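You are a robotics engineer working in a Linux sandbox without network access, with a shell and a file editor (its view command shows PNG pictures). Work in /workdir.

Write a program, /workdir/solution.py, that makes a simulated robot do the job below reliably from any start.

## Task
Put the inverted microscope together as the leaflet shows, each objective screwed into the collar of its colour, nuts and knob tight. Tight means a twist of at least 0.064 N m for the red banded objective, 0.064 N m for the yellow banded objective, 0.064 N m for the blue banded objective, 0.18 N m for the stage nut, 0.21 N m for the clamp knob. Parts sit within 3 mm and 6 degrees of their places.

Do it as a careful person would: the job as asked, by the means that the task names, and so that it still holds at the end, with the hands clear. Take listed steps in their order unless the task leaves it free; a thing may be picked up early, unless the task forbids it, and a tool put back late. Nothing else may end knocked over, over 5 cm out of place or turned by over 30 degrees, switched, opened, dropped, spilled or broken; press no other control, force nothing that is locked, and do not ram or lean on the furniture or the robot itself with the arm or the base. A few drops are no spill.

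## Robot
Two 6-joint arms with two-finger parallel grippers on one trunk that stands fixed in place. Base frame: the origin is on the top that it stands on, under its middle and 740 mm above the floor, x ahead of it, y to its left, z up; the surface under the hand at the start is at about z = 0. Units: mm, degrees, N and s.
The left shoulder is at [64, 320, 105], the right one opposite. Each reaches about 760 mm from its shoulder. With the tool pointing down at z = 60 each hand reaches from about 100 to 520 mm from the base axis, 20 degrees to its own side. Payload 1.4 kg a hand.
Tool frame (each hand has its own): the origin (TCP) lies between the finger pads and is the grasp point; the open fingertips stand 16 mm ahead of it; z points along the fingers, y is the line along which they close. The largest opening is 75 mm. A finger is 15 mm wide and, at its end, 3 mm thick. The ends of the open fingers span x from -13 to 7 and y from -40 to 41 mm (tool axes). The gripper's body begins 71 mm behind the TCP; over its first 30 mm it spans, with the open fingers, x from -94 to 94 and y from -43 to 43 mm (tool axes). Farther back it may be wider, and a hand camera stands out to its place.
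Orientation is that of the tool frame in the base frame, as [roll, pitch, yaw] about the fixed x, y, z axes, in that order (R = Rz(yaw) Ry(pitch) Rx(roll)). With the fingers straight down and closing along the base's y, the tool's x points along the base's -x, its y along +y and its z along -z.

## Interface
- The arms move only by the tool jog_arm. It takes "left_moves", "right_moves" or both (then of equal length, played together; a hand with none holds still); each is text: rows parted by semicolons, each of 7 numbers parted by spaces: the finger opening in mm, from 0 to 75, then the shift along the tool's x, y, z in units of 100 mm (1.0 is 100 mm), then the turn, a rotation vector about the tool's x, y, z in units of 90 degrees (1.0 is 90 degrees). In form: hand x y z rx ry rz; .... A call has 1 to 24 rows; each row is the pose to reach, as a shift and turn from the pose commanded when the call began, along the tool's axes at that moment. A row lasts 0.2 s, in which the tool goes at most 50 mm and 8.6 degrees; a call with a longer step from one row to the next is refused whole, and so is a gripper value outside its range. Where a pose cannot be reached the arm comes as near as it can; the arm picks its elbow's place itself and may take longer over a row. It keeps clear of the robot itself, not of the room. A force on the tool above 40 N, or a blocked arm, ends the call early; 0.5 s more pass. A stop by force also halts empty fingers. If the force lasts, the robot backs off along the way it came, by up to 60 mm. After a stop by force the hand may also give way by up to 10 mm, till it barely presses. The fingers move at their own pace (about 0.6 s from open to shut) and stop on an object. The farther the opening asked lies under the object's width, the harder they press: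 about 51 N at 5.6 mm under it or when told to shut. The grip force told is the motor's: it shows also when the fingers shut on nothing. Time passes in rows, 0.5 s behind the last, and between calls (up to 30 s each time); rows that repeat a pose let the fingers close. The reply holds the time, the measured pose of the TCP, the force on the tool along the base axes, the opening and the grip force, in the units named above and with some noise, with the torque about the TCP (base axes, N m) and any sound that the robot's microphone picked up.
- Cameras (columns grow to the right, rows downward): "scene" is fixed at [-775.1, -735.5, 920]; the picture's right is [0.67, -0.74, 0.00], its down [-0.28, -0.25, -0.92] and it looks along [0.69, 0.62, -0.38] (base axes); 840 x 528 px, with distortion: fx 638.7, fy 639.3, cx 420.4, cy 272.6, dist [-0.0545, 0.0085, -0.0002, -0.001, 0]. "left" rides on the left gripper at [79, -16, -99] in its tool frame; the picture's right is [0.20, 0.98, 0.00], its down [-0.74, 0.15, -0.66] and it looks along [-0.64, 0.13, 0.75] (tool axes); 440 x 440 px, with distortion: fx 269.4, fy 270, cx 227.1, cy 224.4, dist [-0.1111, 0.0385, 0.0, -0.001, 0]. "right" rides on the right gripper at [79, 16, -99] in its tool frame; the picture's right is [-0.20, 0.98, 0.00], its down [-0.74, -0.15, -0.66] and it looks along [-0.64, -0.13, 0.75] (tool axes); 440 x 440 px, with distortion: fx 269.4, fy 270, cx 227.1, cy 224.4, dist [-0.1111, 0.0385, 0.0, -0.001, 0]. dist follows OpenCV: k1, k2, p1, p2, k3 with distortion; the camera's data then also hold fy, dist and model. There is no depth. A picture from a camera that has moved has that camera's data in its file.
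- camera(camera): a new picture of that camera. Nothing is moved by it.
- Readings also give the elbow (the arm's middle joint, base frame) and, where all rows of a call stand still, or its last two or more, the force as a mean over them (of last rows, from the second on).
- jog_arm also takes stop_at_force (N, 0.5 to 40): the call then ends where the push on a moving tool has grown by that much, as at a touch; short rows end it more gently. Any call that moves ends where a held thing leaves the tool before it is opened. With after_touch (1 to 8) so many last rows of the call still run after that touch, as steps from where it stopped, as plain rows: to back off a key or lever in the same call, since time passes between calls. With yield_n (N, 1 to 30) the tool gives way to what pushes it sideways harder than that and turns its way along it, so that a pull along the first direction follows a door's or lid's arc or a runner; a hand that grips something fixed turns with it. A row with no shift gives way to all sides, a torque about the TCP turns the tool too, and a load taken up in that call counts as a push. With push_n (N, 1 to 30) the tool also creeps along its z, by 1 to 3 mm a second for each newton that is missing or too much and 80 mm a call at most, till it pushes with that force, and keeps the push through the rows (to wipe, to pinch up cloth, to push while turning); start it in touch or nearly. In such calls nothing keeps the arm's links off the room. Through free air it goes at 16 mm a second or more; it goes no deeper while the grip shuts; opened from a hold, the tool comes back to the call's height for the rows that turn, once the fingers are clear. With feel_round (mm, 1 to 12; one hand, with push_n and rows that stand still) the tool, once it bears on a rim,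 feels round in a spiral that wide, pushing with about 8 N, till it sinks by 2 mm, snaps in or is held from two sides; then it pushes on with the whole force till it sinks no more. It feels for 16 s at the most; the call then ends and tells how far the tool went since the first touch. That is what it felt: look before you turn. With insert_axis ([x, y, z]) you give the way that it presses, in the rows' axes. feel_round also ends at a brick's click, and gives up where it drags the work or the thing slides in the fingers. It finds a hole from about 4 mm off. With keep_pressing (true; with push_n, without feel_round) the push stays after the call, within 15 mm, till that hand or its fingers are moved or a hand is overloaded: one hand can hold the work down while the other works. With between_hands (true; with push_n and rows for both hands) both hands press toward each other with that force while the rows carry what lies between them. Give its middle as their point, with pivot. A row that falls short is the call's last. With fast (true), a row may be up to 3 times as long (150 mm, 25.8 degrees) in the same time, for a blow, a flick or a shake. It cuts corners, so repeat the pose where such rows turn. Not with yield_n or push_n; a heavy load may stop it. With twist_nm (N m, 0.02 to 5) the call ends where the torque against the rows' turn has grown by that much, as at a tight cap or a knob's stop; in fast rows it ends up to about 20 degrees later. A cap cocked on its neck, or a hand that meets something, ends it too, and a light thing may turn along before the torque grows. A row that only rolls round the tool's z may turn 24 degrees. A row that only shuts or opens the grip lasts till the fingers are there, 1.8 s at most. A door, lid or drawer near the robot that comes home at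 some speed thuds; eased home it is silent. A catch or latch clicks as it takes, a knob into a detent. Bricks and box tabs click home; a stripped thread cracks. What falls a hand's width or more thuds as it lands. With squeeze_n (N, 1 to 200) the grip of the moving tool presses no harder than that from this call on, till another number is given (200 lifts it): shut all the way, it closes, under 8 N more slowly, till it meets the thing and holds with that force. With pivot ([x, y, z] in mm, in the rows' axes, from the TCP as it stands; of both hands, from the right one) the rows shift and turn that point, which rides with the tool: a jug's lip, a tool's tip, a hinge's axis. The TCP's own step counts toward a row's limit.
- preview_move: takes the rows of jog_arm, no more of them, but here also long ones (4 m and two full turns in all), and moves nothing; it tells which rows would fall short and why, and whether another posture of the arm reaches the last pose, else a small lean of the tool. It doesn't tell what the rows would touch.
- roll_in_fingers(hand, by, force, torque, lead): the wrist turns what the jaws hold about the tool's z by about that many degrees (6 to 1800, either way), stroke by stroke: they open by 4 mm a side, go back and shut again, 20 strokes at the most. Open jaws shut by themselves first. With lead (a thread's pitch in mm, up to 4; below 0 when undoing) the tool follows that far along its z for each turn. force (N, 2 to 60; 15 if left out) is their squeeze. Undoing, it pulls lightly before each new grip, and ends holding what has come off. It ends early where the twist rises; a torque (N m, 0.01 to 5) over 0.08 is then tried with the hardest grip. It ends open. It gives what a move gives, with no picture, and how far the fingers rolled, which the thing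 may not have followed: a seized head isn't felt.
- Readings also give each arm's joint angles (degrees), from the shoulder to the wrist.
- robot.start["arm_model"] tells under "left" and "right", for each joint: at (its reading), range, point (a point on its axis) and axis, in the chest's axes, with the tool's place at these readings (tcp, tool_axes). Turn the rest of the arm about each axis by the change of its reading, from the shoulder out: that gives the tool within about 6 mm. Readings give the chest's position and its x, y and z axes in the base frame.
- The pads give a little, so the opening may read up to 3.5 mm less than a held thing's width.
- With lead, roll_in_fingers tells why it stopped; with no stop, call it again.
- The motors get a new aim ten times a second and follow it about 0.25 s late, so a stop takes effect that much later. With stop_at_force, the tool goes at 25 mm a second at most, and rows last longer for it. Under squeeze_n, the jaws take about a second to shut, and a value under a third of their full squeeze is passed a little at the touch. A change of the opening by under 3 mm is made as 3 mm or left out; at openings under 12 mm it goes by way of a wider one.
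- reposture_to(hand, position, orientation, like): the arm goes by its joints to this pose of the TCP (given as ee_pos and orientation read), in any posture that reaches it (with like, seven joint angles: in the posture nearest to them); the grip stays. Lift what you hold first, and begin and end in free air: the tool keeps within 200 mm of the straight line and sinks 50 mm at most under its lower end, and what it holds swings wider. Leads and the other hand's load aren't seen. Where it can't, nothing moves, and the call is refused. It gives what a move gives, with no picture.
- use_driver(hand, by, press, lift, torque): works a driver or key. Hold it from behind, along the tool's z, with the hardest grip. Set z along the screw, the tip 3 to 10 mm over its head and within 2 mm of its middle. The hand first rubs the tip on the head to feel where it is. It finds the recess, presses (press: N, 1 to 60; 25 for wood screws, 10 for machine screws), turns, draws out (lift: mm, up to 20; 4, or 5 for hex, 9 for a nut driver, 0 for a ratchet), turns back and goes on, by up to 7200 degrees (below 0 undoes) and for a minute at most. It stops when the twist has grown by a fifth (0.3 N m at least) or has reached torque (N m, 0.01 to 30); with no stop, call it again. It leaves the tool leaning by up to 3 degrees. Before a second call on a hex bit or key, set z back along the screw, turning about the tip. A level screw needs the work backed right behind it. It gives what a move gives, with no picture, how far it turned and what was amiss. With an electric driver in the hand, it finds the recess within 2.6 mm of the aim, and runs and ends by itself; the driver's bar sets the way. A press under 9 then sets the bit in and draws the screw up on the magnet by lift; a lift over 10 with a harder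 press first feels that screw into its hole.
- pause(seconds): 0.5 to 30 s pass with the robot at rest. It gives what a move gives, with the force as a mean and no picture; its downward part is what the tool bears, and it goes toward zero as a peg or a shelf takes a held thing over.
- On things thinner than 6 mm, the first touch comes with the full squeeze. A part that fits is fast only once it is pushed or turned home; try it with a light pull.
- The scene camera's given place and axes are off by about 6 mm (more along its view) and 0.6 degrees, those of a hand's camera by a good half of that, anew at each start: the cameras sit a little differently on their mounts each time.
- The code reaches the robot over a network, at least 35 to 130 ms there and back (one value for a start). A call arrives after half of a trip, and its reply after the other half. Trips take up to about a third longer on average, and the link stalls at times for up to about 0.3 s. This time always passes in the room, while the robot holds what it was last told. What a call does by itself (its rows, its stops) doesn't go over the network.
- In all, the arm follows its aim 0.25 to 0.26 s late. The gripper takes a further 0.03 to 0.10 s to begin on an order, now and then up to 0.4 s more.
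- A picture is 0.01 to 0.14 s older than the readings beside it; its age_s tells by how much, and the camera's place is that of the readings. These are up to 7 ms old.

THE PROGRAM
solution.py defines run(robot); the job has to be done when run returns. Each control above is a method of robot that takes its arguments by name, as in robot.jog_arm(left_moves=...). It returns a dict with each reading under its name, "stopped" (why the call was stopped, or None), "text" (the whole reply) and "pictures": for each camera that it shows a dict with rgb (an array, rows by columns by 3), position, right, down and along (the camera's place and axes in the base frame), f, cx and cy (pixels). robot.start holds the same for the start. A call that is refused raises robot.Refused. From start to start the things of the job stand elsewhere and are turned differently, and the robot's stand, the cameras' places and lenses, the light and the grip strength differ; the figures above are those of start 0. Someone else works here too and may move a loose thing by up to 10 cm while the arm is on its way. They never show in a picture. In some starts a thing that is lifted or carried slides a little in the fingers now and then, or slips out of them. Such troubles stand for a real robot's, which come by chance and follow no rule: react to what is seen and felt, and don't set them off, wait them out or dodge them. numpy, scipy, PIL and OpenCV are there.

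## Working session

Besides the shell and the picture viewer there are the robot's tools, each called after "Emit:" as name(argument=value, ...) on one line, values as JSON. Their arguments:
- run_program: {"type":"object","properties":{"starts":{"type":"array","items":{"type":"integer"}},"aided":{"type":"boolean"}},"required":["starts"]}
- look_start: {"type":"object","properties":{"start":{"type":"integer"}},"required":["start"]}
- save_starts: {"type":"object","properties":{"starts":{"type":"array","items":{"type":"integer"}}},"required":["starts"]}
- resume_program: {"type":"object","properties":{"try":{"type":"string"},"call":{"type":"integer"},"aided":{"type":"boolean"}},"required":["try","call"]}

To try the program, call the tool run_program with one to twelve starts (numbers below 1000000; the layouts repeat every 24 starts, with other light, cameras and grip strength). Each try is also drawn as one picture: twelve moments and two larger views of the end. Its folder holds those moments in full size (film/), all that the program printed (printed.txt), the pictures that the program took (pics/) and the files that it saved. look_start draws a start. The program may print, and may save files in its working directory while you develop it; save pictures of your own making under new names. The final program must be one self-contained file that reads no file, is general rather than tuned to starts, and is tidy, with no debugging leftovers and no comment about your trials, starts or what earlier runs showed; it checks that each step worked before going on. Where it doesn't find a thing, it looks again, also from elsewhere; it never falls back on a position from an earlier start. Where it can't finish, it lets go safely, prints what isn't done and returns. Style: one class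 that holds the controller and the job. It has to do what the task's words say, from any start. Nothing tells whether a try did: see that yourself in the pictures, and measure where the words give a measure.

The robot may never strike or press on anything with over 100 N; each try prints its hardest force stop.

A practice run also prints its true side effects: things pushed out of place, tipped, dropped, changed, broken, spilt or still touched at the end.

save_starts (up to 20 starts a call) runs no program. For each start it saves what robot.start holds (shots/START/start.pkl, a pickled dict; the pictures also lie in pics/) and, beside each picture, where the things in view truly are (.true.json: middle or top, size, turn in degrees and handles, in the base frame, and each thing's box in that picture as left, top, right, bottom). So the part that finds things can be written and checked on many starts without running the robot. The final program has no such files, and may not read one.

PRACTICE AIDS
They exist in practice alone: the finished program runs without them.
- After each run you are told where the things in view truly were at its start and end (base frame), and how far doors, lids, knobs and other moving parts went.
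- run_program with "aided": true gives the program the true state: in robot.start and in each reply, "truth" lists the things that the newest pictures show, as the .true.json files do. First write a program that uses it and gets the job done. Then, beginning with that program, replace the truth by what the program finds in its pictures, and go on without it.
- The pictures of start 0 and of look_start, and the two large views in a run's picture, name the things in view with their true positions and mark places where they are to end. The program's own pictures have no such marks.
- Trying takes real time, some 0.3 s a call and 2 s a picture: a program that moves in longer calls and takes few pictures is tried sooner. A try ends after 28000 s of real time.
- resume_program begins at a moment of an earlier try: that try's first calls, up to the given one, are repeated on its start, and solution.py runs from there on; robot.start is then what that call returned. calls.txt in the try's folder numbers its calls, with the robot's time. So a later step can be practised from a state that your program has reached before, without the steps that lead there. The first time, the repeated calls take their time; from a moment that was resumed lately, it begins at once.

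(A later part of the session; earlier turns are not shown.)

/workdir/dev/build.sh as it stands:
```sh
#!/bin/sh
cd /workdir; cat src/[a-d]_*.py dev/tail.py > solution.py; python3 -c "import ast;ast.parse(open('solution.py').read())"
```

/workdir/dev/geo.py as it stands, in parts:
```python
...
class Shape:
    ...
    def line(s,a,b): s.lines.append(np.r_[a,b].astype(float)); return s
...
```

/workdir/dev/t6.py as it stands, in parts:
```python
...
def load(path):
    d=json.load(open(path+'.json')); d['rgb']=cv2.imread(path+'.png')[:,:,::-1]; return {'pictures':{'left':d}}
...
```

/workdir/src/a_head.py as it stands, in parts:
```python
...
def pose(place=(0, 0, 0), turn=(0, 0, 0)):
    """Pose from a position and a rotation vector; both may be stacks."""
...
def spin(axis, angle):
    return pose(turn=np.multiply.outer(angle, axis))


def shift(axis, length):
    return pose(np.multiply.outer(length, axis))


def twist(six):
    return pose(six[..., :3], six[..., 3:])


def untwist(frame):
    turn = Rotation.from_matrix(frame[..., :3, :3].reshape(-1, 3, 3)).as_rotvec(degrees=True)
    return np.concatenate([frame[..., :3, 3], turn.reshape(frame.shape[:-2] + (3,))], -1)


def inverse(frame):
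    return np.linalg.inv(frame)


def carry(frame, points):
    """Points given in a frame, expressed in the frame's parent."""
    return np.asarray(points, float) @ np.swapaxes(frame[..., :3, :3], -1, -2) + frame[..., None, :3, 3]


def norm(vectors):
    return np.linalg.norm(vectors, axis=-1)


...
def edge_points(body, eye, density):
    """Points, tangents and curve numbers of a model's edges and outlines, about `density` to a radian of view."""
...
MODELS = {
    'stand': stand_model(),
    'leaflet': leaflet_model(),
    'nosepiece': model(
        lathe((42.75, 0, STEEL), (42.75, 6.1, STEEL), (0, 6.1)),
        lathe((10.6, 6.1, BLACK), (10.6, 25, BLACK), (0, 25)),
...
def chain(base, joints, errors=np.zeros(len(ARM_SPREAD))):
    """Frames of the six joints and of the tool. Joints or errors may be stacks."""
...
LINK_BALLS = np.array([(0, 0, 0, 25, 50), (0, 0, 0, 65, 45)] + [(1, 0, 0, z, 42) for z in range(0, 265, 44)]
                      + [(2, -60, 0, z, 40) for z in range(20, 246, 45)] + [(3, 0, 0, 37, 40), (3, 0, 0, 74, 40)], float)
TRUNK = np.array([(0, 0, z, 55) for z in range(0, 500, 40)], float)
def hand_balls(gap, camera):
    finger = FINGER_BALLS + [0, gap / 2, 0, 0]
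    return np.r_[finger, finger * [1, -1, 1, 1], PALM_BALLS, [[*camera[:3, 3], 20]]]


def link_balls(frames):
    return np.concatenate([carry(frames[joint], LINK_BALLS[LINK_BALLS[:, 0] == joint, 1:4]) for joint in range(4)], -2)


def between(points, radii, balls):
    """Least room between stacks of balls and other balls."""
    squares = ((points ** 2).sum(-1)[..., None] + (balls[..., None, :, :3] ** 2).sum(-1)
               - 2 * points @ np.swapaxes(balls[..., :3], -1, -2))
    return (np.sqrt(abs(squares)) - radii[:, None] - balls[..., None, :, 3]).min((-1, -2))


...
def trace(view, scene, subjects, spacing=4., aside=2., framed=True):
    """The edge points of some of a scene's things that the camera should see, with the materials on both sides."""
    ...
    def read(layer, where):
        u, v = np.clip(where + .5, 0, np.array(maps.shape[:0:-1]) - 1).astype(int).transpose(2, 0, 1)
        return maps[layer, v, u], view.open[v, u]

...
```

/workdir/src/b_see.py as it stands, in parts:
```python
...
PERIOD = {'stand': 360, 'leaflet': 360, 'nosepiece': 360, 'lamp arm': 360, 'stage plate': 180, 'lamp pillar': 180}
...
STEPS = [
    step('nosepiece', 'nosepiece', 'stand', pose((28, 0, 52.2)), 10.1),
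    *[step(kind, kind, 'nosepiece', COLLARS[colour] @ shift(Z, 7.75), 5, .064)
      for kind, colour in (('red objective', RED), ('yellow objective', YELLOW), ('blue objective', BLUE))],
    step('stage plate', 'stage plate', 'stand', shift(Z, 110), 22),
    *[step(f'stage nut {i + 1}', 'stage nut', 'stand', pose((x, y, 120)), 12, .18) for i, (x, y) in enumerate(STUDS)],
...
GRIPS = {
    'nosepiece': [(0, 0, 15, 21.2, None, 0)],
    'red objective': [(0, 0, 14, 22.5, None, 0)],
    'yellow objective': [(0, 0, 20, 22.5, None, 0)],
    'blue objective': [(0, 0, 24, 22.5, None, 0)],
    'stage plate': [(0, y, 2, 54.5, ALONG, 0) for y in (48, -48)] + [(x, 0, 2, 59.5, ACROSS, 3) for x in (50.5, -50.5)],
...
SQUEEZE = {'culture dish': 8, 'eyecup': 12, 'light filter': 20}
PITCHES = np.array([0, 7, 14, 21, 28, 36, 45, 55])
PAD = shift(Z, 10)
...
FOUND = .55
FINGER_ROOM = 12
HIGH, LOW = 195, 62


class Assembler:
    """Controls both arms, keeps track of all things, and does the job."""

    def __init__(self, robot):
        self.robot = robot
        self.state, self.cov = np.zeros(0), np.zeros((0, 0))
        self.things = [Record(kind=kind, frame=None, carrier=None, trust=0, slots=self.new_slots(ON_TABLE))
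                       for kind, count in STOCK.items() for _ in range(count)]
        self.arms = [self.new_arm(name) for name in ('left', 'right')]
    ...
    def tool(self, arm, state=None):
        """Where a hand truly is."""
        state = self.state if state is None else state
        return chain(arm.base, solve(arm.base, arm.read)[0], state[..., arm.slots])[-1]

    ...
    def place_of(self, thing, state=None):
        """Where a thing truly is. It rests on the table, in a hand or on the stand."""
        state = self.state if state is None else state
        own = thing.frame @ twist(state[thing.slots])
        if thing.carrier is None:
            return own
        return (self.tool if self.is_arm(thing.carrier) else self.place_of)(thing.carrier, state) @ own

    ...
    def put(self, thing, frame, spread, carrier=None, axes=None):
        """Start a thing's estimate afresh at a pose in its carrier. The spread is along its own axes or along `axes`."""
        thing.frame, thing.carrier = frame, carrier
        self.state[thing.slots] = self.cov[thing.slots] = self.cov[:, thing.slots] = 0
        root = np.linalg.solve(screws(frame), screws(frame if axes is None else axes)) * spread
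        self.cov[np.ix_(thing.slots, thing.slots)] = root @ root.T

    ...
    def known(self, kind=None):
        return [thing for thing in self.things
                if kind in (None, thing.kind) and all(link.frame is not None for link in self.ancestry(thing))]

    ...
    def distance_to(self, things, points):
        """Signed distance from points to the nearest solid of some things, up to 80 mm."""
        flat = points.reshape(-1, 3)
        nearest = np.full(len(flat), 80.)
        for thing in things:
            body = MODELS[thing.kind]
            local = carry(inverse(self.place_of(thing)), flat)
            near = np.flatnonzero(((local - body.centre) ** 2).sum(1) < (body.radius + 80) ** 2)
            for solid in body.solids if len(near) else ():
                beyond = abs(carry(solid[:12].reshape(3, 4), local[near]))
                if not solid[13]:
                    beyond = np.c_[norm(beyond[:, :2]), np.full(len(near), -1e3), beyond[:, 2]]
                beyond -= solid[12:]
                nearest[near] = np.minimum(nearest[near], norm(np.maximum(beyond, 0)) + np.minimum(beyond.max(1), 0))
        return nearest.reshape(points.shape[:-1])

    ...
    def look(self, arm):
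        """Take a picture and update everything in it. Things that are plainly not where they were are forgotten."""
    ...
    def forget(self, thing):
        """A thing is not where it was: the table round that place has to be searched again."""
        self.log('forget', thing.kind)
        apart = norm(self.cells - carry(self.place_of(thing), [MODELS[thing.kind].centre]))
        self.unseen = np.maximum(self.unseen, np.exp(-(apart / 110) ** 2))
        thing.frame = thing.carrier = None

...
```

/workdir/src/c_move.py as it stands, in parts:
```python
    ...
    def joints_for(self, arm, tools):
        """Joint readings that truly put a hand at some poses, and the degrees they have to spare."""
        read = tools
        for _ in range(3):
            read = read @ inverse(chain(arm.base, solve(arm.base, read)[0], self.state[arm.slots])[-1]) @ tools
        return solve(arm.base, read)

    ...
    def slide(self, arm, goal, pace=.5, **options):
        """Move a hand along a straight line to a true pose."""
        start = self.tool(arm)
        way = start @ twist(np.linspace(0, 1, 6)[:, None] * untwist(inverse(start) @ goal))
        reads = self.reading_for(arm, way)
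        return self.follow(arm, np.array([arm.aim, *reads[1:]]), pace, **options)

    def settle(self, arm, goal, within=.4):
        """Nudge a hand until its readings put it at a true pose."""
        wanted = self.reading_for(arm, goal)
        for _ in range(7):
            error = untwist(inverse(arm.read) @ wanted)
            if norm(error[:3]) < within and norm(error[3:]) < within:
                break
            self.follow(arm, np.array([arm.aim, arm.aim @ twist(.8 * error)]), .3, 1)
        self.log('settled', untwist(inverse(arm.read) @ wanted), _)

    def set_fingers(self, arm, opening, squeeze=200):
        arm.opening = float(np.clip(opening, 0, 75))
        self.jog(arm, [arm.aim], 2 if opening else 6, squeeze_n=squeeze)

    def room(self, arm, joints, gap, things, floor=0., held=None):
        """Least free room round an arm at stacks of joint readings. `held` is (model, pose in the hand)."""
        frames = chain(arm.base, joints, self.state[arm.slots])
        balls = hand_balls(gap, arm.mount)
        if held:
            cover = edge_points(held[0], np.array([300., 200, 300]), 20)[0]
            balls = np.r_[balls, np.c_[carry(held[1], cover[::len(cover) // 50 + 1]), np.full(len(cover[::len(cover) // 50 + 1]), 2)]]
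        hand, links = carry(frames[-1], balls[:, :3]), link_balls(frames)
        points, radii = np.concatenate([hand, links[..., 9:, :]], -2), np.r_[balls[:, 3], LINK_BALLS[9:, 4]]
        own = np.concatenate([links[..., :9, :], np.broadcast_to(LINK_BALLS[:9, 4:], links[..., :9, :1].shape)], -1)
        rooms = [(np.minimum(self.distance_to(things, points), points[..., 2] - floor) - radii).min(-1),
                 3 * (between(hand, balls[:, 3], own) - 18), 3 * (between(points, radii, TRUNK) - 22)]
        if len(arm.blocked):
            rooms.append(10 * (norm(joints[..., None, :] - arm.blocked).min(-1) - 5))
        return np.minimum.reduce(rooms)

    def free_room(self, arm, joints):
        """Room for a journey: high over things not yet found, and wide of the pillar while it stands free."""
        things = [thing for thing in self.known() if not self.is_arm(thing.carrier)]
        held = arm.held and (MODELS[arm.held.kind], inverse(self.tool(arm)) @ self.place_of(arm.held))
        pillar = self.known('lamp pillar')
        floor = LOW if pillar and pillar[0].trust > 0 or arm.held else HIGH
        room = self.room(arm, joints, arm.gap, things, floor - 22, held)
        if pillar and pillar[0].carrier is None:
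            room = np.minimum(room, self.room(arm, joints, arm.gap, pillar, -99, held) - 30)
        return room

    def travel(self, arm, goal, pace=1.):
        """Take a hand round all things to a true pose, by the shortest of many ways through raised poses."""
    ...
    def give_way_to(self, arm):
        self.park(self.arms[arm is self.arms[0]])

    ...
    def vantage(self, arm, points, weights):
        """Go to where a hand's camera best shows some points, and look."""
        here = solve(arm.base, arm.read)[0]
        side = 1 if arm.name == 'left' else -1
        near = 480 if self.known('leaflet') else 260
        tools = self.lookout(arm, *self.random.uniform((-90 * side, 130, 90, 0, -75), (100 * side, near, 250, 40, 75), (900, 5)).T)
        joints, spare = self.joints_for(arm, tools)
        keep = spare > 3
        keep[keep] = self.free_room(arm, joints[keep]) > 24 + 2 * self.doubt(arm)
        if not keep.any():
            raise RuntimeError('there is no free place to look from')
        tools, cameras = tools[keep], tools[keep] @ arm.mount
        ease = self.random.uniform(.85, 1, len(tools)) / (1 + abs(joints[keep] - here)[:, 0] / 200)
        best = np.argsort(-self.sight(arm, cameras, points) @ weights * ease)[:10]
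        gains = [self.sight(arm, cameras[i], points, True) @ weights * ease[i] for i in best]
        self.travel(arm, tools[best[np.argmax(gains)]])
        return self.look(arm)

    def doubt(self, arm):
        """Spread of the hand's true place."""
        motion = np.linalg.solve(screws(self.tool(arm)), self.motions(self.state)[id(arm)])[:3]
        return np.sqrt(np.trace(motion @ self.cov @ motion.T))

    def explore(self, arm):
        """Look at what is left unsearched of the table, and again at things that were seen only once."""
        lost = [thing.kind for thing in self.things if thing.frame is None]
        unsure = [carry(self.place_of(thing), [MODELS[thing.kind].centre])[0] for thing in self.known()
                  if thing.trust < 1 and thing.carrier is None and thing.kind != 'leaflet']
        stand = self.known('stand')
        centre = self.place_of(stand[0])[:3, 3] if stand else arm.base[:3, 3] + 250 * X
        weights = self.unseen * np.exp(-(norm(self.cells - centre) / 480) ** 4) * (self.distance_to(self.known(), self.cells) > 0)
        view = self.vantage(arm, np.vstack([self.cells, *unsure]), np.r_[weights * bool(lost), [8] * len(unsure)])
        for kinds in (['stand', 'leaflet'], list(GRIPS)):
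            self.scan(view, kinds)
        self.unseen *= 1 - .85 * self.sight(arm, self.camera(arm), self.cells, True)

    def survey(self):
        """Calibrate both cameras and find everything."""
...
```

```bash
cd /workdir && cut -c1-260 $(ls -d runs/* | tail -1)/log.txt
```

```text
[6 6s] travel right [[  0.   7.  75.  75.   0.   1.] [-30. -13.  93.  78.   0.   0.]] 1 [33.88 35.49]
[7 9s] travel left [[ 79. -17. 100.  73.   0.  79.] [ -0. -37. 109.  82.   0.  -0.]] 1 [20.48 25.55]
[9 12s] look left 0/0 s0 {}
[9 12s] FOUND stand 0.78 [327.82 274.96 -84.31]
[9 12s] travel left [[  1. -37. 109.  82.  -0.   1.] [-15. -24. 103.  76.  -0.   0.]] 1 [25.35 25.55]
[11 19s] look left 319/346 s3 {'stand': 0.86}
[11 19s] travel left [[-15. -24. 104.  76.  -0.  -0.] [ 20. -36. 108.  83.  -1.   1.]] 1 [23.02 25.55]
[13 23s] look left 290/329 s3 {'stand': 0.8}
[13 23s] FOUND leaflet 0.91 [494.19 263.48  -2.39]
[13 23s] travel left [[ 19. -35. 107.  83.   0.   0.] [ 35.  -6.  88.  77.   1.  -2.]] 1 [27.12 30.48]
[15 28s] look left 158/172 s3 {'stand': 0.84}
[15 28s] FOUND lamp housing 0.82 [485.89 609.11  -0.02]
[15 28s] FOUND eyecup 0.79 [388.8  613.28  -0.  ]
[15 28s] FOUND eyepiece 0.77 [276.5 630.8  -0. ]
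[15 28s] FOUND clamp knob 0.76 [326.56 693.31   0.  ]
[15 28s] FOUND condenser 0.76 [499.88 521.72   0.06]
[15 28s] FOUND dish ring 0.76 [386.19 518.77   0.  ]
[15 28s] FOUND eyecup 0.75 [435.79 685.54  -0.  ]
[15 28s] FOUND yellow objective 0.74 [226.05 668.11   0.  ]
[15 28s] FOUND blue objective 0.66 [291.98 566.34   0.  ]
[15 28s] FOUND eyepiece 0.58 [549.12 672.15  -0.  ]
[15 28s] travel left [[ 35.  -6.  89.  77.   0.  -2.] [ 41. -13.  96.  70.   8. -14.]] 1 [27.46 35.23]
[17 37s] look left 400/468 s2 {'stand': 0.76, 'yellow objective': 0.69, 'blue objective': 0.7, 'dish ring': 0.77, 'clamp knob': 0.75, 'condenser': 0.78, 'lamp housing': 0.82, 'eyepiece': 0.71, 'eyecup': 0.79}
[17 37s] travel left [[ 41. -13.  95.  70.   8. -14.] [-42. -10.  91.  80.  -4.   6.]] 1 [36.58 29.67]
[19 46s] look left 168/178 s1 {'stand': 0.88}
[19 46s] FOUND lamp pillar 0.8 [314.43 -30.52 126.39]
[19 46s] FOUND lamp arm 0.74 [ 471.2   -38.23 -102.35]
[19 46s] FOUND stage plate 0.71 [190.14  18.57  78.32]
[19 46s] FOUND light filter 0.68 [ 188.65 -146.72    0.  ]
[19 46s] FOUND stage nut 0.64 [352.18  39.01  -0.  ]
[19 46s] FOUND stage nut 0.61 [440.6   24.42  -0.  ]
Traceback (most recent call last):
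  File "solution.py", line 1204, in run
    else: A.assemble()
          ~~~~~~~~~~^^
  File "solution.py", line 1154, in assemble
    self.survey()
    ~~~~~~~~~~~^^
  File "solution.py", line 1151, in survey
    self.explore(left)
    ~~~~~~~~~~~~^^^^^^
  File "solution.py", line 1125, in explore
    view = self.vantage(arm, np.vstack([self.cells, *unsure]), np.r_[weights * bool(lost), [8] * len(unsure)])
  File "solution.py", line 1104, in vantage
    raise RuntimeError('there is no free place to look from')
RuntimeError: there is no free place to look from

END stand [332.54 275.67   0.12   0.07  -0.02 -83.65] 
END leaflet [494.32 263.72  -0.    -0.     0.01  -2.33] 
END yellow objective [226.1  668.6    0.    -0.01   0.02  -0.74] 
END blue objective [292.15 566.78   0.     0.01   0.04   0.34] 
END stage plate [190.27  18.57  -0.03   0.05  -0.03  78.33] 
END stage nut [352.29  38.99  -0.    -0.    -0.    -0.  ] 
END stage nut [440.6   24.42  -0.     0.    -0.    -0.  ] 
END dish ring [386.47 519.35   0.01   0.01  -0.01  -0.75] 
END lamp pillar [314.92 -30.79  -0.02  -0.06   0.04 126.58] 
END lamp arm [ 471.43  -38.45    0.     -0.01   -0.01 -102.32] 
END clamp knob [326.78 693.75  -0.     0.     0.    -0.05] 
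END condenser [500.12 522.28  -0.02   0.03  -0.01  -0.14] 
END light filter [ 188.92 -146.79   -0.      0.     -0.      0.  ] 
END lamp housing [486.83 609.55  -0.02   0.02   0.01  -0.43] 
END eyepiece [276.67 631.21  -0.01   0.03  -0.02  -0.35] 
END eyepiece [549.25 672.42  -0.01   0.    -0.    -0.68] 
END eyecup [389.25 613.85  -0.01   0.03  -0.01   0.28] 
END eyecup [435.94 686.02  -0.01   0.     0.    -0.06] 
```

```bash
cd /workdir && python3 - <<'E'
s=open('src/b_see.py').read()
s=s.replace("up to 80 mm","up to 130 mm").replace("np.full(len(flat), 80.)","np.full(len(flat), 130.)").replace("(body.radius + 80)","(body.radius + 130)")
s=s.replace("FINGER_ROOM = 12\n","")
open('src/b_see.py','w').write(s)
s=open('src/c_move.py').read()
a=s.index("    def room(self"); b=s.index("    def free_room")
s=s[:a]+'''    def room(self, arm, joints, gap, things, floor, held=None):
        """Least free room round an arm at stacks of joint readings. `held` is a ball cover of its load."""
        frames = chain(arm.base, joints, self.state[arm.slots])
        balls = np.vstack([hand_balls(gap, arm.mount)] + [held] * (held is not None))
        hand, links = carry(frames[-1], balls[:, :3]), link_balls(frames)
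        points, radii = np.concatenate([hand, links[..., 9:, :]], -2), np.r_[balls[:, 3], LINK_BALLS[9:, 4]]
        own = np.concatenate([links[..., :9, :], np.broadcast_to(LINK_BALLS[:9, 4:], links[..., :9, :1].shape)], -1)
        rooms = [(np.minimum(self.distance_to(things, points), points[..., 2] - floor) - radii - 8 * (radii > 15)).min(-1),
                 3 * (between(hand, balls[:, 3], own) - 18), 3 * (between(points, radii, TRUNK) - 22)]
        if len(arm.blocked):
            rooms.append(10 * (norm(joints[..., None, :] - arm.blocked).min(-1) - 5))
        return np.minimum.reduce(rooms)

'''+s[b:]
s=s.replace('''        held = arm.held and (MODELS[arm.held.kind], inverse(self.tool(arm)) @ self.place_of(arm.held))
''','''        held = arm.held and cover(MODELS[arm.held.kind], inverse(self.tool(arm)) @ self.place_of(arm.held))
''')
a=s.index("    def doubt(self"); b=s.index("    def explore")
s=s[:a]+'''    def doubt(self, arm, joints):
        """Spread of the hand's true place at some joint readings."""
        errors = self.state[arm.slots] + .01 * np.eye(len(arm.slots) + 1, len(arm.slots), -1)
        tips = chain(arm.base, joints, errors)[-1][:, :3, 3]
        slope = (tips[1:] - tips[0]) / .01
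        return np.sqrt(np.trace(slope.T @ self.cov[np.ix_(arm.slots, arm.slots)] @ slope))

'''+s[b:]
s=s.replace("> 24 + 2 * self.doubt(arm)","> 22 + min(self.doubt(arm, here), 20)")
open('src/c_move.py','w').write(s)
s=open('src/a_head.py').read()
s=s.replace('''def link_balls(frames):''','''def cover(body, frame):
    """Small balls along the edges of a model at a pose."""
    points = edge_points(body, np.array([300., 200, 300]), 60)[0]
    return np.pad(carry(frame, points[::len(points) // 60 + 1]), ((0, 0), (0, 1)), constant_values=1)


def link_balls(frames):''')
open('src/a_head.py','w').write(s)
E
cat > src/d_job.py <<'E'

    # ------------------------------------------------------------ choosing grips

    def strain(self, arm, tools, axis, rise, gap, things):
        """How awkward each of some hand poses is, with its approach along an axis; infinite where impossible."""
        poses = shift(axis, np.array([0, .3, 1]) * rise) @ tools[..., None, :, :]
        joints, spare = self.joints_for(arm, poses)
        spare, room = spare.min(-1), np.zeros(poses.shape[:-2])
        if (spare > 2).any():
            room[spare > 2] = self.room(arm, joints[spare > 2], gap, things, -8)
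        room = np.minimum(room.min(-1), room[..., -1] - 6)
        cost = 40 / np.clip(spare, 2, 20) + 40 / np.clip(room, 1, 10) + abs(joints[..., 0, 4:]) @ [1 / 10, 1 / 30]
        return np.where(room > 1.2, cost, np.inf)

    def plan(self, thing, seat, depth, screwed=False):
        """The best arm and grip to take a part from where it is to a seat."""
        others = [other for other in self.known() if other is not thing]
        period, top = PERIOD.get(thing.kind), 2 * MODELS[thing.kind].centre[2]
        seats = seat @ spin(Z, np.arange(0, 360, period or 15))
        plans = []
        for arm in self.arms:
            for x, y, tip, width, turns, handicap in GRIPS[thing.kind]:
                turns = np.arange(0, 360, 15) if turns is None else np.array(turns)
                grips = grip_poses((x, y, tip), PITCHES[:, None], turns)
                rise, gap = max(66, top + 15 - tip), min(width + 16, 75)
                taking = self.strain(arm, self.place_of(thing) @ grips, Z, rise, gap, others + [thing] * (thing.kind != 'stage plate'))
                tools = seats @ grips[:, :None if period else 1, None]
                giving = self.strain(arm, tools, seat[:3, 2], depth + 16, min(width + 10, 75), others)
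                stroke = np.cumprod([np.isfinite(np.roll(giving, k, -1)) for k in range(11)], 0).sum(0) - 1
                if screwed:
                    giving = np.where(stroke >= 4, giving + 2.5 * (10 - stroke), np.inf)
                cost = taking[..., None] + giving + PITCHES[:, None, None] / 7 + handicap + 12 * (arm.name == 'right')
                pitch, turn, which = np.unravel_index(cost.argmin(), cost.shape)
                plans.append(Record(cost=cost.min(), arm=arm, grip=grips[pitch, turn], width=width, gap=gap, rise=rise,
                                    seated=inverse(seat) @ tools[pitch, turn if period else 0, which],
                                    stroke=15 * stroke[pitch, turn if period else 0, which], pitch=PITCHES[pitch]))
        best = min(plans, key=lambda plan: plan.cost)
        self.log('plan', thing.kind, best.arm.name, 'cost', best.cost, 'pitch', best.pitch, 'width', best.width, 'stroke', best.stroke * screwed, self.joints_for(best.arm, np.array([self.place_of(thing) @ best.grip, seat @ best.seated]))[0].round())
        return best

    # ------------------------------------------------------------ handling

    def confirm(self, arm, thing):
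        view = self.look(arm)
        if thing.frame is None or view.merit.get(id(thing), .5) < .48:
            if thing.frame is not None:
                self.forget(thing)
            raise RuntimeError(f'the {thing.kind} is not where it was')

    def take(self, thing, plan):
        """Pick a part up from the table."""
        arm = plan.arm
        self.give_way_to(arm)
        for _ in range(4):
            if self.doubt(arm, self.joints_for(arm, self.place_of(thing) @ plan.grip)[0]) > 5:
                points = np.array([self.place_of(other)[:3, 3] for other in self.known()])
                self.vantage(arm, points, np.exp(-norm(points - self.place_of(thing)[:3, 3]) / 150))
        arm.opening = plan.gap
        self.travel(arm, shift(Z, plan.rise) @ self.place_of(thing) @ plan.grip)
        self.confirm(arm, thing)
        if self.slide(arm, shift(Z, 2) @ self.place_of(thing) @ plan.grip, stop_at_force=15):
            raise RuntimeError(f'the fingers met something beside the {thing.kind}')
        self.confirm(arm, thing)
        self.settle(arm, self.place_of(thing) @ plan.grip, .7)
        before = inverse(self.tool(arm)) @ self.place_of(thing)
        self.set_fingers(arm, 0, SQUEEZE.get(thing.kind, 200))
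        self.log('gripped', arm.gap, plan.width, untwist(plan.grip @ before), self.robot.last[arm.name + '_gripper_force'])
        if not -5 < arm.gap - plan.width < 3:
            raise RuntimeError(f'the fingers missed the {thing.kind}')
        moved = untwist(inverse(PAD) @ before @ plan.grip @ PAD) * [1, 0, 1, 0, 1, 0]
        self.put(thing, PAD @ twist(moved) @ inverse(plan.grip @ PAD), (1.2, .4, 1.2, .7, 2, .7), arm, PAD)
        arm.held = thing
        self.slide(arm, shift(Z, 66) @ self.tool(arm))
        self.look(arm)
        self.log('in hand', untwist(inverse(PAD) @ inverse(self.tool(arm)) @ self.place_of(thing) @ plan.grip @ PAD), arm.gap, arm.force)

    def seat_of(self, step):
        return self.place_of(self.fitted[step.host]) @ step.seat

    def miss(self, thing, step):
        """A part's offset from its seat, leaving out turns that make no difference."""
        offset = inverse(self.seat_of(step)) @ self.place_of(thing)
        return untwist(offset @ spin(Z, -idle_turn(thing.kind, offset)))

    def hand_for(self, arm, step, height, plan=None):
        """The pose of a hand that holds its part at some height over the seat."""
        seat, in_hand = self.seat_of(step), inverse(self.tool(arm)) @ self.place_of(arm.held)
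        offset = plan.seated @ in_hand if plan else inverse(seat) @ self.place_of(arm.held)
        return seat @ pose(height * Z, idle_turn(step.kind, offset) * Z) @ inverse(in_hand)

    def line_up(self, arm, step, height):
        """Bring a held part right over its seat."""
        for _ in range(4):
            self.slide(arm, self.hand_for(arm, step, height), stop_at_force=12)
            self.settle(arm, self.hand_for(arm, step, height))
            self.look(arm)
            miss = self.miss(arm.held, step)
            self.log('lined', miss)
            if norm(miss[:2]) < .6 and norm(miss[3:]) < .6:
                break

    def bring(self, thing, step, plan):
        arm = plan.arm
        self.travel(arm, self.hand_for(arm, step, step.depth + 16, plan))
        self.look(arm)
        self.line_up(arm, step, step.depth + 3)

    def fit(self, step):
        thing = min((thing for thing in self.known(step.kind) if thing.carrier is None), key=lambda thing: -thing.trust)
        self.plan_ = plan = self.plan(thing, self.seat_of(step), step.depth, step.twist > 0)
        self.take(thing, plan)
        self.bring(thing, step, plan)
        self.log('CK', step.name, 'lined up')
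        arm = plan.arm
        for h in np.arange(step.depth + 1, -5, -2):
            self.slide(arm, self.hand_for(arm, step, h))
            self.log('down', h, self.miss(thing, step), arm.force, arm.torque)
            if self.miss(thing, step)[2] > h + 4:
                break
        self.look(arm)
        self.log('down', h, self.miss(thing, step), arm.force, arm.torque)
        self.log('CK', step.name, 'down')

    def assemble(self):
        if not self.fitted:
            self.survey()
            self.fitted['stand'] = self.known('stand')[0]
            self.log('CK', 'survey')
        for step in STEPS[:1]:
            if step.name not in self.fitted:
                self.fit(step)


def run(robot):
    Assembler(robot).assemble()
E
python3 - <<'E'
s=open('/workdir/src/b_see.py').read()
s=s.replace('''class Assembler:''','''def grip_poses(place, pitch, turn):
    """Hand poses that put the fingertips at a place, leaning by `pitch` about their closing line."""
    lowest = 5.5 * np.cos(np.radians(pitch)) + 6.6 * np.sin(np.radians(pitch))
    return pose(place) @ shift(Z, lowest) @ spin(Z, turn) @ spin(Y, 180 - pitch) @ inverse(PAD)


def idle_turn(kind, offset):
    """The share of a pose's turn about z that makes no difference to a kind of thing."""
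    turn = np.degrees(np.arctan2(offset[1, 0] - offset[0, 1], offset[0, 0] + offset[1, 1]))
    return PERIOD[kind] * round(turn / PERIOD[kind]) if kind in PERIOD else turn


class Assembler:''')
open('/workdir/src/b_see.py','w').write(s)
E
dev/build.sh; cat > dev/L <<'E'
#!/bin/sh
# last log, optionally from a pattern on
d=$(ls -d /workdir/runs/* | tail -1); [ -n "$2" ] && d=$(ls -d /workdir/runs/$2*)
awk -v p="${1:-.}" '$0~p{f=1} f' $d/log.txt | grep -v '^END' | sed -E 's/ +/ /g; s/\[ /[/g; s/ \]/]/g' | cut -c1-${W:-230}
E
chmod +x dev/L
```

```text
(no output)
```

Emit:
run_program(starts=[0])

```text
start 0: the program ran to its end; ended at 201 s after 97 calls; force stops 0; side effects: im turret is still touched; picture: runs/009_start0/film.png
truly, at the start (base frame, mm): microscope stand middle [330.0, 290.0, 66.0], turned -82.0 degrees; nosepiece middle [195.0, 531.0, 13.0], turned -90.0 degrees; stage plate middle [195.0, 22.0, 5.0], turned -100.0 degrees; dish ring middle [379.0, 525.0, 9.0], turned -89.0 degrees; culture dish middle [370.0, -114.0, 7.0], turned -116.0 degrees; lamp pillar middle [320.0, -25.0, 91.0], turned -54.0 degrees; lamp arm middle [468.0, -80.0, 11.0], turned -101.0 degrees; condenser middle [492.0, 531.0, 24.0], turned -72.0 degrees; light filter middle [197.0, -142.0, 7.0], turned -65.0 degrees; lamp housing middle [477.0, 617.0, 25.0], turned -86.0 degrees; eyepiece middle [267.0, 634.0, 27.0], turned -112.0 degrees; eyecup middle [380.0, 619.0, 10.0], turned -108.0 degrees; eyepiece middle [536.0, 681.0, 27.0], turned -124.0 degrees; eyecup middle [424.0, 692.0, 10.0], turned -65.0 degrees; red banded objective middle [107.0, 511.0, 17.0], turned -103.0 degrees; yellow banded objective middle [216.0, 670.0, 20.0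], turned -78.0 degrees
truly, at the end (base frame, mm): microscope stand middle [330.0, 290.0, 66.0], turned -82.0 degrees; nosepiece middle [335.0, 254.0, 65.0], turned -82.0 degrees; stage plate middle [195.0, 22.0, 5.0], turned -100.0 degrees; lamp pillar middle [320.0, -25.0, 91.0], turned -54.0 degrees; lamp arm middle [468.0, -80.0, 11.0], turned -101.0 degrees; condenser middle [492.0, 531.0, 24.0], turned -72.0 degrees; light filter middle [197.0, -142.0, 7.0], turned -65.0 degrees; lamp housing middle [477.0, 617.0, 25.0], turned -86.0 degrees; eyepiece middle [218.0, 601.0, 27.0], turned -115.0 degrees; eyepiece middle [536.0, 681.0, 27.0], turned -124.0 degrees; red banded objective middle [107.0, 511.0, 17.0], turned -103.0 degrees; yellow banded objective middle [216.0, 670.0, 20.0], turned -78.0 degrees; stage nut middle [357.0, 46.0, 7.0], turned -80.0 degrees; clamp knob middle [315.0, 695.0, 8.0], turned -70.0 degrees; leaflet middle [588.0, 271.0, 133.0], turned -91.0 degrees; tube cap middle [272.0, -679.0, 227.0], turned -22.0 degrees
real time 169 cpu 48
```

```bash
cd /workdir && dev/L 'FOUND light'
```

```text
[11 20s] FOUND light filter 0.67 [183.93 -146.62 0.]
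[11 20s] FOUND stage nut 0.65 [349.05 38.06 0.]
[11 20s] travel left [[-36. -6. 89. 83. -14. 39.] [-58. -10. 93. 71. -6. 8.]] 1 [27.17 29.63]
[13 28s] look left 249/294 s9 {'stage plate': 0.77, 'stage nut': 0.61, 'lamp pillar': 0.72, 'lamp arm': 0.84, 'light filter': 0.67}
[13 28s] FOUND culture dish 0.76 [356.38 -122.31 -0.]
[13 28s] FOUND stage nut 0.62 [436.96 22.88 0.]
[13 28s] travel left [[-58. -9. 92. 71. -6. 9.] [-57. -20. 121. 79. -5. 51.]] 1 [52. 52.]
[15 34s] look left 224/274 s3 {'stand': 0.74, 'stage plate': 0.73, 'stage nut': 0.57, 'lamp arm': 0.84, 'light filter': 0.65}
[15 34s] FOUND clamp knob 0.58 [53.45 -214.55 0.02]
[15 34s] travel left [[-57. -20. 121. 78. -5. 51.] [20. -5. 92. 77. 14. -35.] [31. 11. 90. 67. 17. -52.]] 30 [52. 42.33]
[19 47s] look left 29/68 s0 {'stand': 0.45}
[19 47s] FOUND eyecup 0.83 [389.5 611.73 -0.]
[19 47s] FOUND nosepiece 0.81 [201.41 529.14 -92.28]
[19 47s] FOUND condenser 0.8 [499.69 519.9 -0.02]
[19 47s] FOUND blue objective 0.8 [292.38 565.88 -0.01]
[19 47s] FOUND lamp housing 0.8 [487.04 607.21 0.03]
[19 47s] FOUND dish ring 0.78 [386.41 517.94 0.01]
[19 47s] FOUND eyecup 0.74 [436.87 683.12 -0.]
[19 47s] FOUND eyepiece 0.66 [277.55 630.25 -0.01]
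[19 47s] FOUND eyepiece 0.6 [549.93 669.93 -0.]
[19 47s] travel left [[31. 11. 89. 67. 17. -52.] [41. 14. 93. 52. -2. 4.]] 1 [45.47 41.35]
[21 54s] look left 503/600 s8 {'blue objective': 0.8, 'dish ring': 0.76, 'condenser': 0.77, 'lamp housing': 0.82, 'eyepiece': 0.64, 'eyecup': 0.82}
[21 54s] travel left [[41. 14. 93. 52. -1. 3.] [73. -20. 120. 75. -12. 63.]] 1 [40.78 52.]
[23 59s] look left 520/586 s7 {'stand': 0.75, 'nosepiece': 0.74, 'blue objective': 0.74, 'dish ring': 0.76, 'condenser': 0.85, 'lamp housing': 0.82, 'eyepiece': 0.69, 'eyecup': 0.84}
[23 59s] FOUND red objective 0.76 [113.02 511.66 0.01]
[23 59s] travel left [[73. -20. 120. 74. -12. 63.] [77. -15. 121. 66. -7. 37.]] 1 [52. 47.71]
[25 63s] look left 341/387 s6 {'nosepiece': 0.69, 'red objective': 0.7, 'blue objective': 0.75, 'dish ring': 0.7, 'eyepiece': 0.72, 'eyecup': 0.84}
[25 63s] FOUND yellow objective 0.77 [227.05 667.73 0.]
[25 63s] travel left [[77. -15. 121. 67. -8. 38.] [4. 4. 83. 80. -20. 55.] [-28. 17. 71. 81. -24. 61.]] 4 [46.06 52.]
[28 71s] look left 320/418 s8 {'stand': 0.9, 'stage plate': 0.59, 'stage nut': 0.56, 'culture dish': 0.77, 'lamp pillar': 0.82, 'lamp arm': 0.78, 'clamp knob': 0.21, 'light filter': 0.52}
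[28 71s] forget stage nut
[28 71s] forget clamp knob
[28 71s] travel left [[-27. 17. 72. 81. -24. 61.] [-24. 31. 64. 81. 6. -50.]] 1 [52. 24.75]
[30 77s] look left 257/287 s10 {'stand': 0.88, 'stage nut': 0.61, 'lamp arm': 0.8, 'condenser': 0.75, 'lamp housing': 0.77}
[30 77s] travel left [[-25. 31. 63. 81. 6. -50.] [-21. -16. 117. 77. -4. 49.]] 1 [24.82 33.1]
[32 83s] look left 369/402 s10 {'stand': 0.8, 'stage plate': 0.86, 'lamp pillar': 0.76, 'lamp arm': 0.81}
[32 83s] travel left [[-21. -15. 117. 78. -4. 48.] [-22. -11. 103. 72. -0. 19.] [-14. 6. 89. 65. -0. -2.]] 5 [32.82 48.57]
[35 89s] look left 228/249 s3 {'stand': 0.91, 'stage nut': 0.6, 'lamp arm': 0.82}
[35 89s] travel left [[-14. 6. 89. 65. -1. -2.] [26. 44. 47. 79. -5. 21.]] 1 [47.68 47.08]
[37 93s] look left 260/313 s7 {'dish ring': 0.69, 'condenser': 0.79, 'lamp housing': 0.78, 'eyepiece': 0.7}
[37 93s] travel left [[26. 43. 48. 79. -5. 21.] [64. 30. 64. 70. 11. -32.]] 1 [49.48 52.]
[39 98s] look left 43/48 s0 {'yellow objective': 0.77}
[39 98s] travel left [[64. 32. 62. 71. 11. -31.] [27. 11. 78. 76. 7. -15.] [-61. -2. 106. 73. -4. 22.]] 8 [52. 52.]
[42 108s] look left 256/313 s6 {'stand': 0.66, 'stage plate': 0.77, 'stage nut': 0.63, 'lamp arm': 0.83, 'light filter': 0.68}
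[42 108s] FOUND stage nut 0.63 [348.96 37.54 -0.]
[42 108s] travel left [[-61. -1. 106. 73. -3. 21.] [-66. 15. 78. 74. 3. -6.] [-67. 32. 54. 79. 7. -28.]] 3 [52. 28.85]
[45 113s] look left 311/364 s11 {'stage plate': 0.93, 'stage nut': 0.56, 'culture dish': 0.81, 'lamp pillar': 0.81, 'lamp arm': 0.77, 'light filter': 0.65}
[45 113s] travel left [[-67. 32. 53. 79. 7. -27.] [-61. 15. 53. 82. 8. -27.] [-37. 15. 63. 81. 2. -14.] [-27. 21. 67. 82. 1. -11.]] 36 [31.42 52.]
[49 121s] look left 313/351 s7 {'stand': 0.9, 'stage nut': 0.64, 'lamp pillar': 0.82, 'lamp arm': 0.81}
[49 121s] travel left [[-27. 20. 68. 82. 2. -11.] [-32. 15. 86. 43. -11. 14.]] 1 [52. 29.39]
[51 124s] look left 194/217 s8 {'stage nut': 0.72, 'culture dish': 0.76, 'lamp pillar': 0.9, 'lamp arm': 0.78}
[51 124s] travel left [[-32. 15. 85. 43. -12. 14.] [1. 1. 95. 61. -8. 35.] [36. -11. 108. 83. -4. 58.]] 3 [30.36 52.]
[54 131s] look left 566/643 s7 {'stand': 0.78, 'nosepiece': 0.8, 'blue objective': 0.74, 'dish ring': 0.61, 'lamp housing': 0.77, 'eyepiece': 0.67, 'eyecup': 0.8}
[54 131s] travel left [[36. -11. 108. 82. -5. 58.] [33. 14. 78. 79. -3. 26.] [27. 31. 66. 77. -2. 9.]] 5 [52. 48.57]
[57 136s] look left 340/426 s26 {'stand': 0.61, 'dish ring': 0.76, 'condenser': 0.81, 'lamp housing': 0.77, 'eyecup': 0.85}
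[57 136s] travel left [[27. 31. 66. 77. -2. 9.] [65. -30. 129. 82. 35. -89.]] 1 [46.48 42.91]
[59 143s] look left 18/20 s12 {'red objective': 0.78}
[59 143s] travel left [[64. -29. 129. 82. 35. -90.] [79. 13. 91. 64. -5. 21.]] 1 [47.57 52.]
[61 149s] look left 189/218 s3 {'nosepiece': 0.71, 'yellow objective': 0.54, 'eyepiece': 0.72, 'eyecup': 0.78}
[61 149s] FOUND clamp knob 0.68 [328.02 689.68 -0.04]
[61 149s] travel left [[79. 13. 91. 64. -5. 20.] [56. 19. 87. 58. -22. 52.]] 1 [52. 39.76]
[63 153s] look left 417/467 s12 {'blue objective': 0.78, 'dish ring': 0.77, 'clamp knob': 0.73, 'condenser': 0.83, 'lamp housing': 0.78, 'eyepiece': 0.77, 'eyecup': 0.87}
[63 153s] CK survey
[63 153s] plan nosepiece left cost 25.47 pitch 14 width 21.2 stroke 0 [[59. -0. 125. 44. -8. 31.] [-9. 1. 112. 59. 9. -44.]]
[63 153s] travel left [[56. 19. 87. 59. -22. 52.] [59. -4. 113. 59. -8. 30.]] 1 [39.07 41.13]
[65 157s] look left 515/580 s7 {'nosepiece': 0.77, 'yellow objective': 0.79, 'blue objective': 0.73, 'dish ring': 0.69, 'condenser': 0.86, 'eyepiece': 0.16, 'eyecup': 0.79}
[67 161s] look left 486/566 s3 {'nosepiece': 0.69, 'red objective': 0.69, 'yellow objective': 0.75, 'blue objective': 0.74, 'dish ring': 0.68, 'condenser': 0.83, 'eyepiece': 0.07, 'eyecup': 0.78}
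[67 161s] forget eyepiece
[71 166s] settled [0.52 -0.18 -0.15 -0.12 -0.12 0.08] 4
[72 168s] gripped 20.8 21.2 [0.32 -0.38 0.03 0.04 0.17 -0.04] 51.0
[74 170s] look left 443/507 s19 {'nosepiece': 0.68, 'yellow objective': 0.77, 'dish ring': 0.71, 'condenser': 0.87, 'eyecup': 0.76}
[74 170s] in hand [-0. 0.15 -0.03 0.11 -0.71 0.43] 20.8 [-0.3 -1. -2.5]
[74 170s] travel left [[59. -3. 113. 58. -8. 31.] [32. -18. 103. 65. 0. 2.] [-1. -15. 104. 76. 7. -36.] [-9. 1. 106. 65. 8. -44.]] 146 [20.63 19.22]
[78 179s] look left 479/616 s14 {'stand': 0.73, 'nosepiece': 0.68}
[86 188s] settled [-0.32 -0.08 -0.15 0.05 -0.05 0.] 6
[87 188s] look left 548/612 s3 {'stand': 0.83, 'nosepiece': 0.67}
[87 188s] lined [-0.28 -0.24 12.64 -0.12 0.09 0.02]
[87 188s] CK nosepiece lined up
[88 190s] down 11.1 [-0.18 -0.36 12.57 -0.1 0.09 0.11] [1.1 -0.5 -1.] [-0.03 0.02 0.03]
[89 192s] down 9.1 [-0.04 -0.32 12.05 -0.19 0.04 0.11] [-1.2 0.2 -0.4] [-0.01 -0.01 -0.02]
[90 193s] down 7.1 [-0.62 -0.5 8.87 -0.1 0.09 0.21] [0.8 0.1 0.8] [0.03 0. 0.01]
[91 194s] down 5.1 [-0.47 -0.12 7.37 -0.11 0.09 0.11] [0.8 0.3 0.5] [0.04 0.03 0.02]
[92 196s] down 3.1 [0.65 -0.18 4.19 0.03 0.05 -0.01] [1.2 0.5 -0.8] [0.02 0.07 -0.03]
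[93 197s] down 1.1 [-0.03 0.1 2.99 0.03 0.05 0.09] [0.9 0.1 -0.5] [-0.01 0.02 0.03]
[94 198s] down -0.9 [0.07 0.09 1.49 0.03 0.05 0.09] [0.2 -0.2 -0.3] [0.01 0. -0.02]
[95 200s] down -2.9 [-0.13 0.21 -0.7 0.03 0.05 0.09] [0. -0.8 -0.6] [-0.03 0.06 0.02]
[96 201s] down -4.9 [-0.55 0.17 -1.5 0.02 0.06 0.09] [1.3 -0.2 4.6] [0.07 -0.08 0.01]
[97 201s] look left 522/578 s5 {'stand': 0.87, 'nosepiece': 0.67}
[97 201s] down -4.9 [-0.4 0.25 -0.82 0.09 0.06 0.08] [1.3 -0.2 4.6] [0.07 -0.08 0.01]
[97 201s] CK nosepiece down
```

```bash
cd /workdir && cat > dev/ov.py <<'E'
import sys,glob,cv2,numpy as np
# ov.py RUN n1 n2 ... [crop=x0,y0,x1,y1] [cols=2] [s=scale] [raw=1]
a=[x for x in sys.argv[1:] if '=' not in x]; o=dict(x.split('=') for x in sys.argv[1:] if '=' in x)
d=sorted(glob.glob('/workdir/runs/'+(a[0] if a[0]!='L' else '')+'*'))[-1]
c=[int(v) for v in o.get('crop','0,0,880,800').split(',')]; s=float(o.get('s',.8)); cols=int(o.get('cols',2)); ims=[]
for n in a[1:]:
    if n.endswith('r'):
        f=[g for g in glob.glob(f'{d}/pics/{int(n[:-1]):03d}_*.png')][0]; im=cv2.imread(f).astype('float32')
        im=cv2.resize((np.clip(im/np.percentile(im[:250],95)*.85,0,1)**.8*255).astype('uint8'),None,fx=2,fy=2,interpolation=cv2.INTER_CUBIC)[:800][::-1,::-1]
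    else: im=cv2.imread(f'{d}/ov/{int(n):04d}.jpg')
    im=cv2.resize(np.ascontiguousarray(im[c[1]:c[3],c[0]:c[2]]),None,fx=s,fy=s,interpolation=cv2.INTER_AREA if s<1 else cv2.INTER_CUBIC); cv2.putText(im,n,(3,14),0,.5,(0,255,255)); ims.append(im)
while len(ims)%cols: ims.append(0*ims[0])
cv2.imwrite('/workdir/v/a.png',np.vstack([np.hstack(ims[i:i+cols]) for i in range(0,len(ims),cols)]))
E
python3 dev/ov.py L 67 74 87 97 crop=100,150,800,750 s=.9
```

```text
(no output)
```

View /workdir/v/a.png

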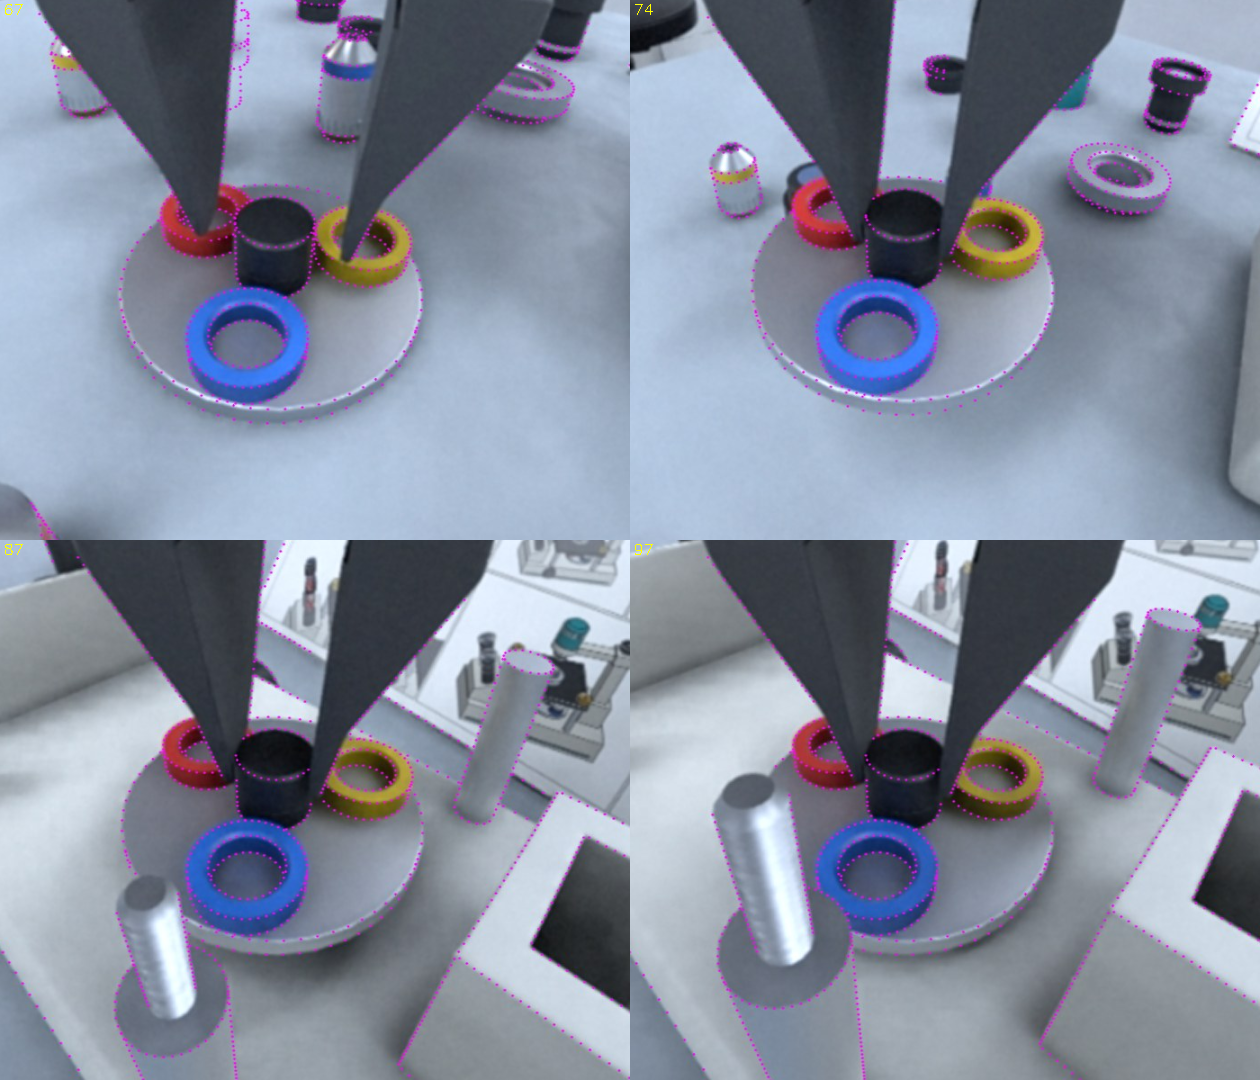

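```bash
cd /workdir && python3 - <<'E'
s=open('src/c_move.py').read()
s=s.replace("""        self.log('settled', untwist(inverse(arm.read) @ wanted), _)
""","""        self.log('settled', untwist(inverse(arm.read) @ wanted), _)
        arm.aim = arm.read
""")
s=s.replace("""        side = 1 if arm.name == 'left' else -1
""","""        first = -90 if arm.name == 'left' else -15
""").replace("(-90 * side, 130, 90, 0, -75), (100 * side, near, 250, 40, 75)","(first, 130, 90, 0, -75), (100, near, 250, 40, 75)")
open('src/c_move.py','w').write(s)
s=open('src/d_job.py').read()
a=s.index("    def fit(self, step):")
s=s[:a]+'''    def press_home(self, arm, step):
        """Lower a held part onto its seat, feeling for the way in if it bears on a rim."""
        self.slide(arm, self.hand_for(arm, step, -3), stop_at_force=9)
        self.log('pressed', self.miss(arm.held, step), arm.force)

    def let_go(self, arm, step, plan):
        thing, host = arm.held, self.fitted[step.host]
        self.slide(arm, self.tool(arm))
        self.put(thing, inverse(self.place_of(host)) @ self.place_of(thing), (.5, .5, .7, .4, .4, .5), host)
        arm.held = None
        self.set_fingers(arm, plan.width + 10)

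    def draw_back(self, arm, step):
        self.slide(arm, shift(self.seat_of(step)[:3, 2], step.depth + 16) @ self.tool(arm))

    def fit(self, step):
        while not [thing for thing in self.known(step.kind) if thing.carrier is None]:
            self.explore(self.arms[0])
        thing = min((thing for thing in self.known(step.kind) if thing.carrier is None), key=lambda thing: -thing.trust)
        self.plan_ = plan = self.plan(thing, self.seat_of(step), step.depth, step.twist > 0)
        arm = plan.arm
        self.take(thing, plan)
        self.bring(thing, step, plan)
        self.log('CK', step.name, 'lined up')
        self.press_home(arm, step)
        if step.twist:
            self.log('CK', step.name, 'on thread')
            raise RuntimeError('stop')
        self.let_go(arm, step, plan)
        self.draw_back(arm, step)
        self.look(arm)
        self.fitted[step.name] = thing
        self.log('CK', step.name, 'done', self.miss(thing, step))

    def assemble(self):
        if not self.fitted:
            self.survey()
            self.fitted['stand'] = self.known('stand')[0]
            self.log('CK', 'survey')
        for step in STEPS:
            if step.name not in self.fitted:
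                self.fit(step)


def run(robot):
    Assembler(robot).assemble()
'''
open('src/d_job.py','w').write(s)
E
cat > dev/x.py <<'E'
arm=A.arms[0]; st=STEPS[0]; th=arm.held; plan=A.plan_
A.let_go(arm,st,plan); A.draw_back(arm,st); A.look(arm); A.fitted[st.name]=th; A.log('CK','done',A.miss(th,st))
A.assemble()
E
echo "/workdir/runs/009_start0/ck/97.pkl /workdir/dev/x.py" > dev/resume.txt; dev/build.sh; tail -2 runs/009_start0/calls.txt
```

```text
96 201.1 s jog_arm
97 201.2 s camera
```

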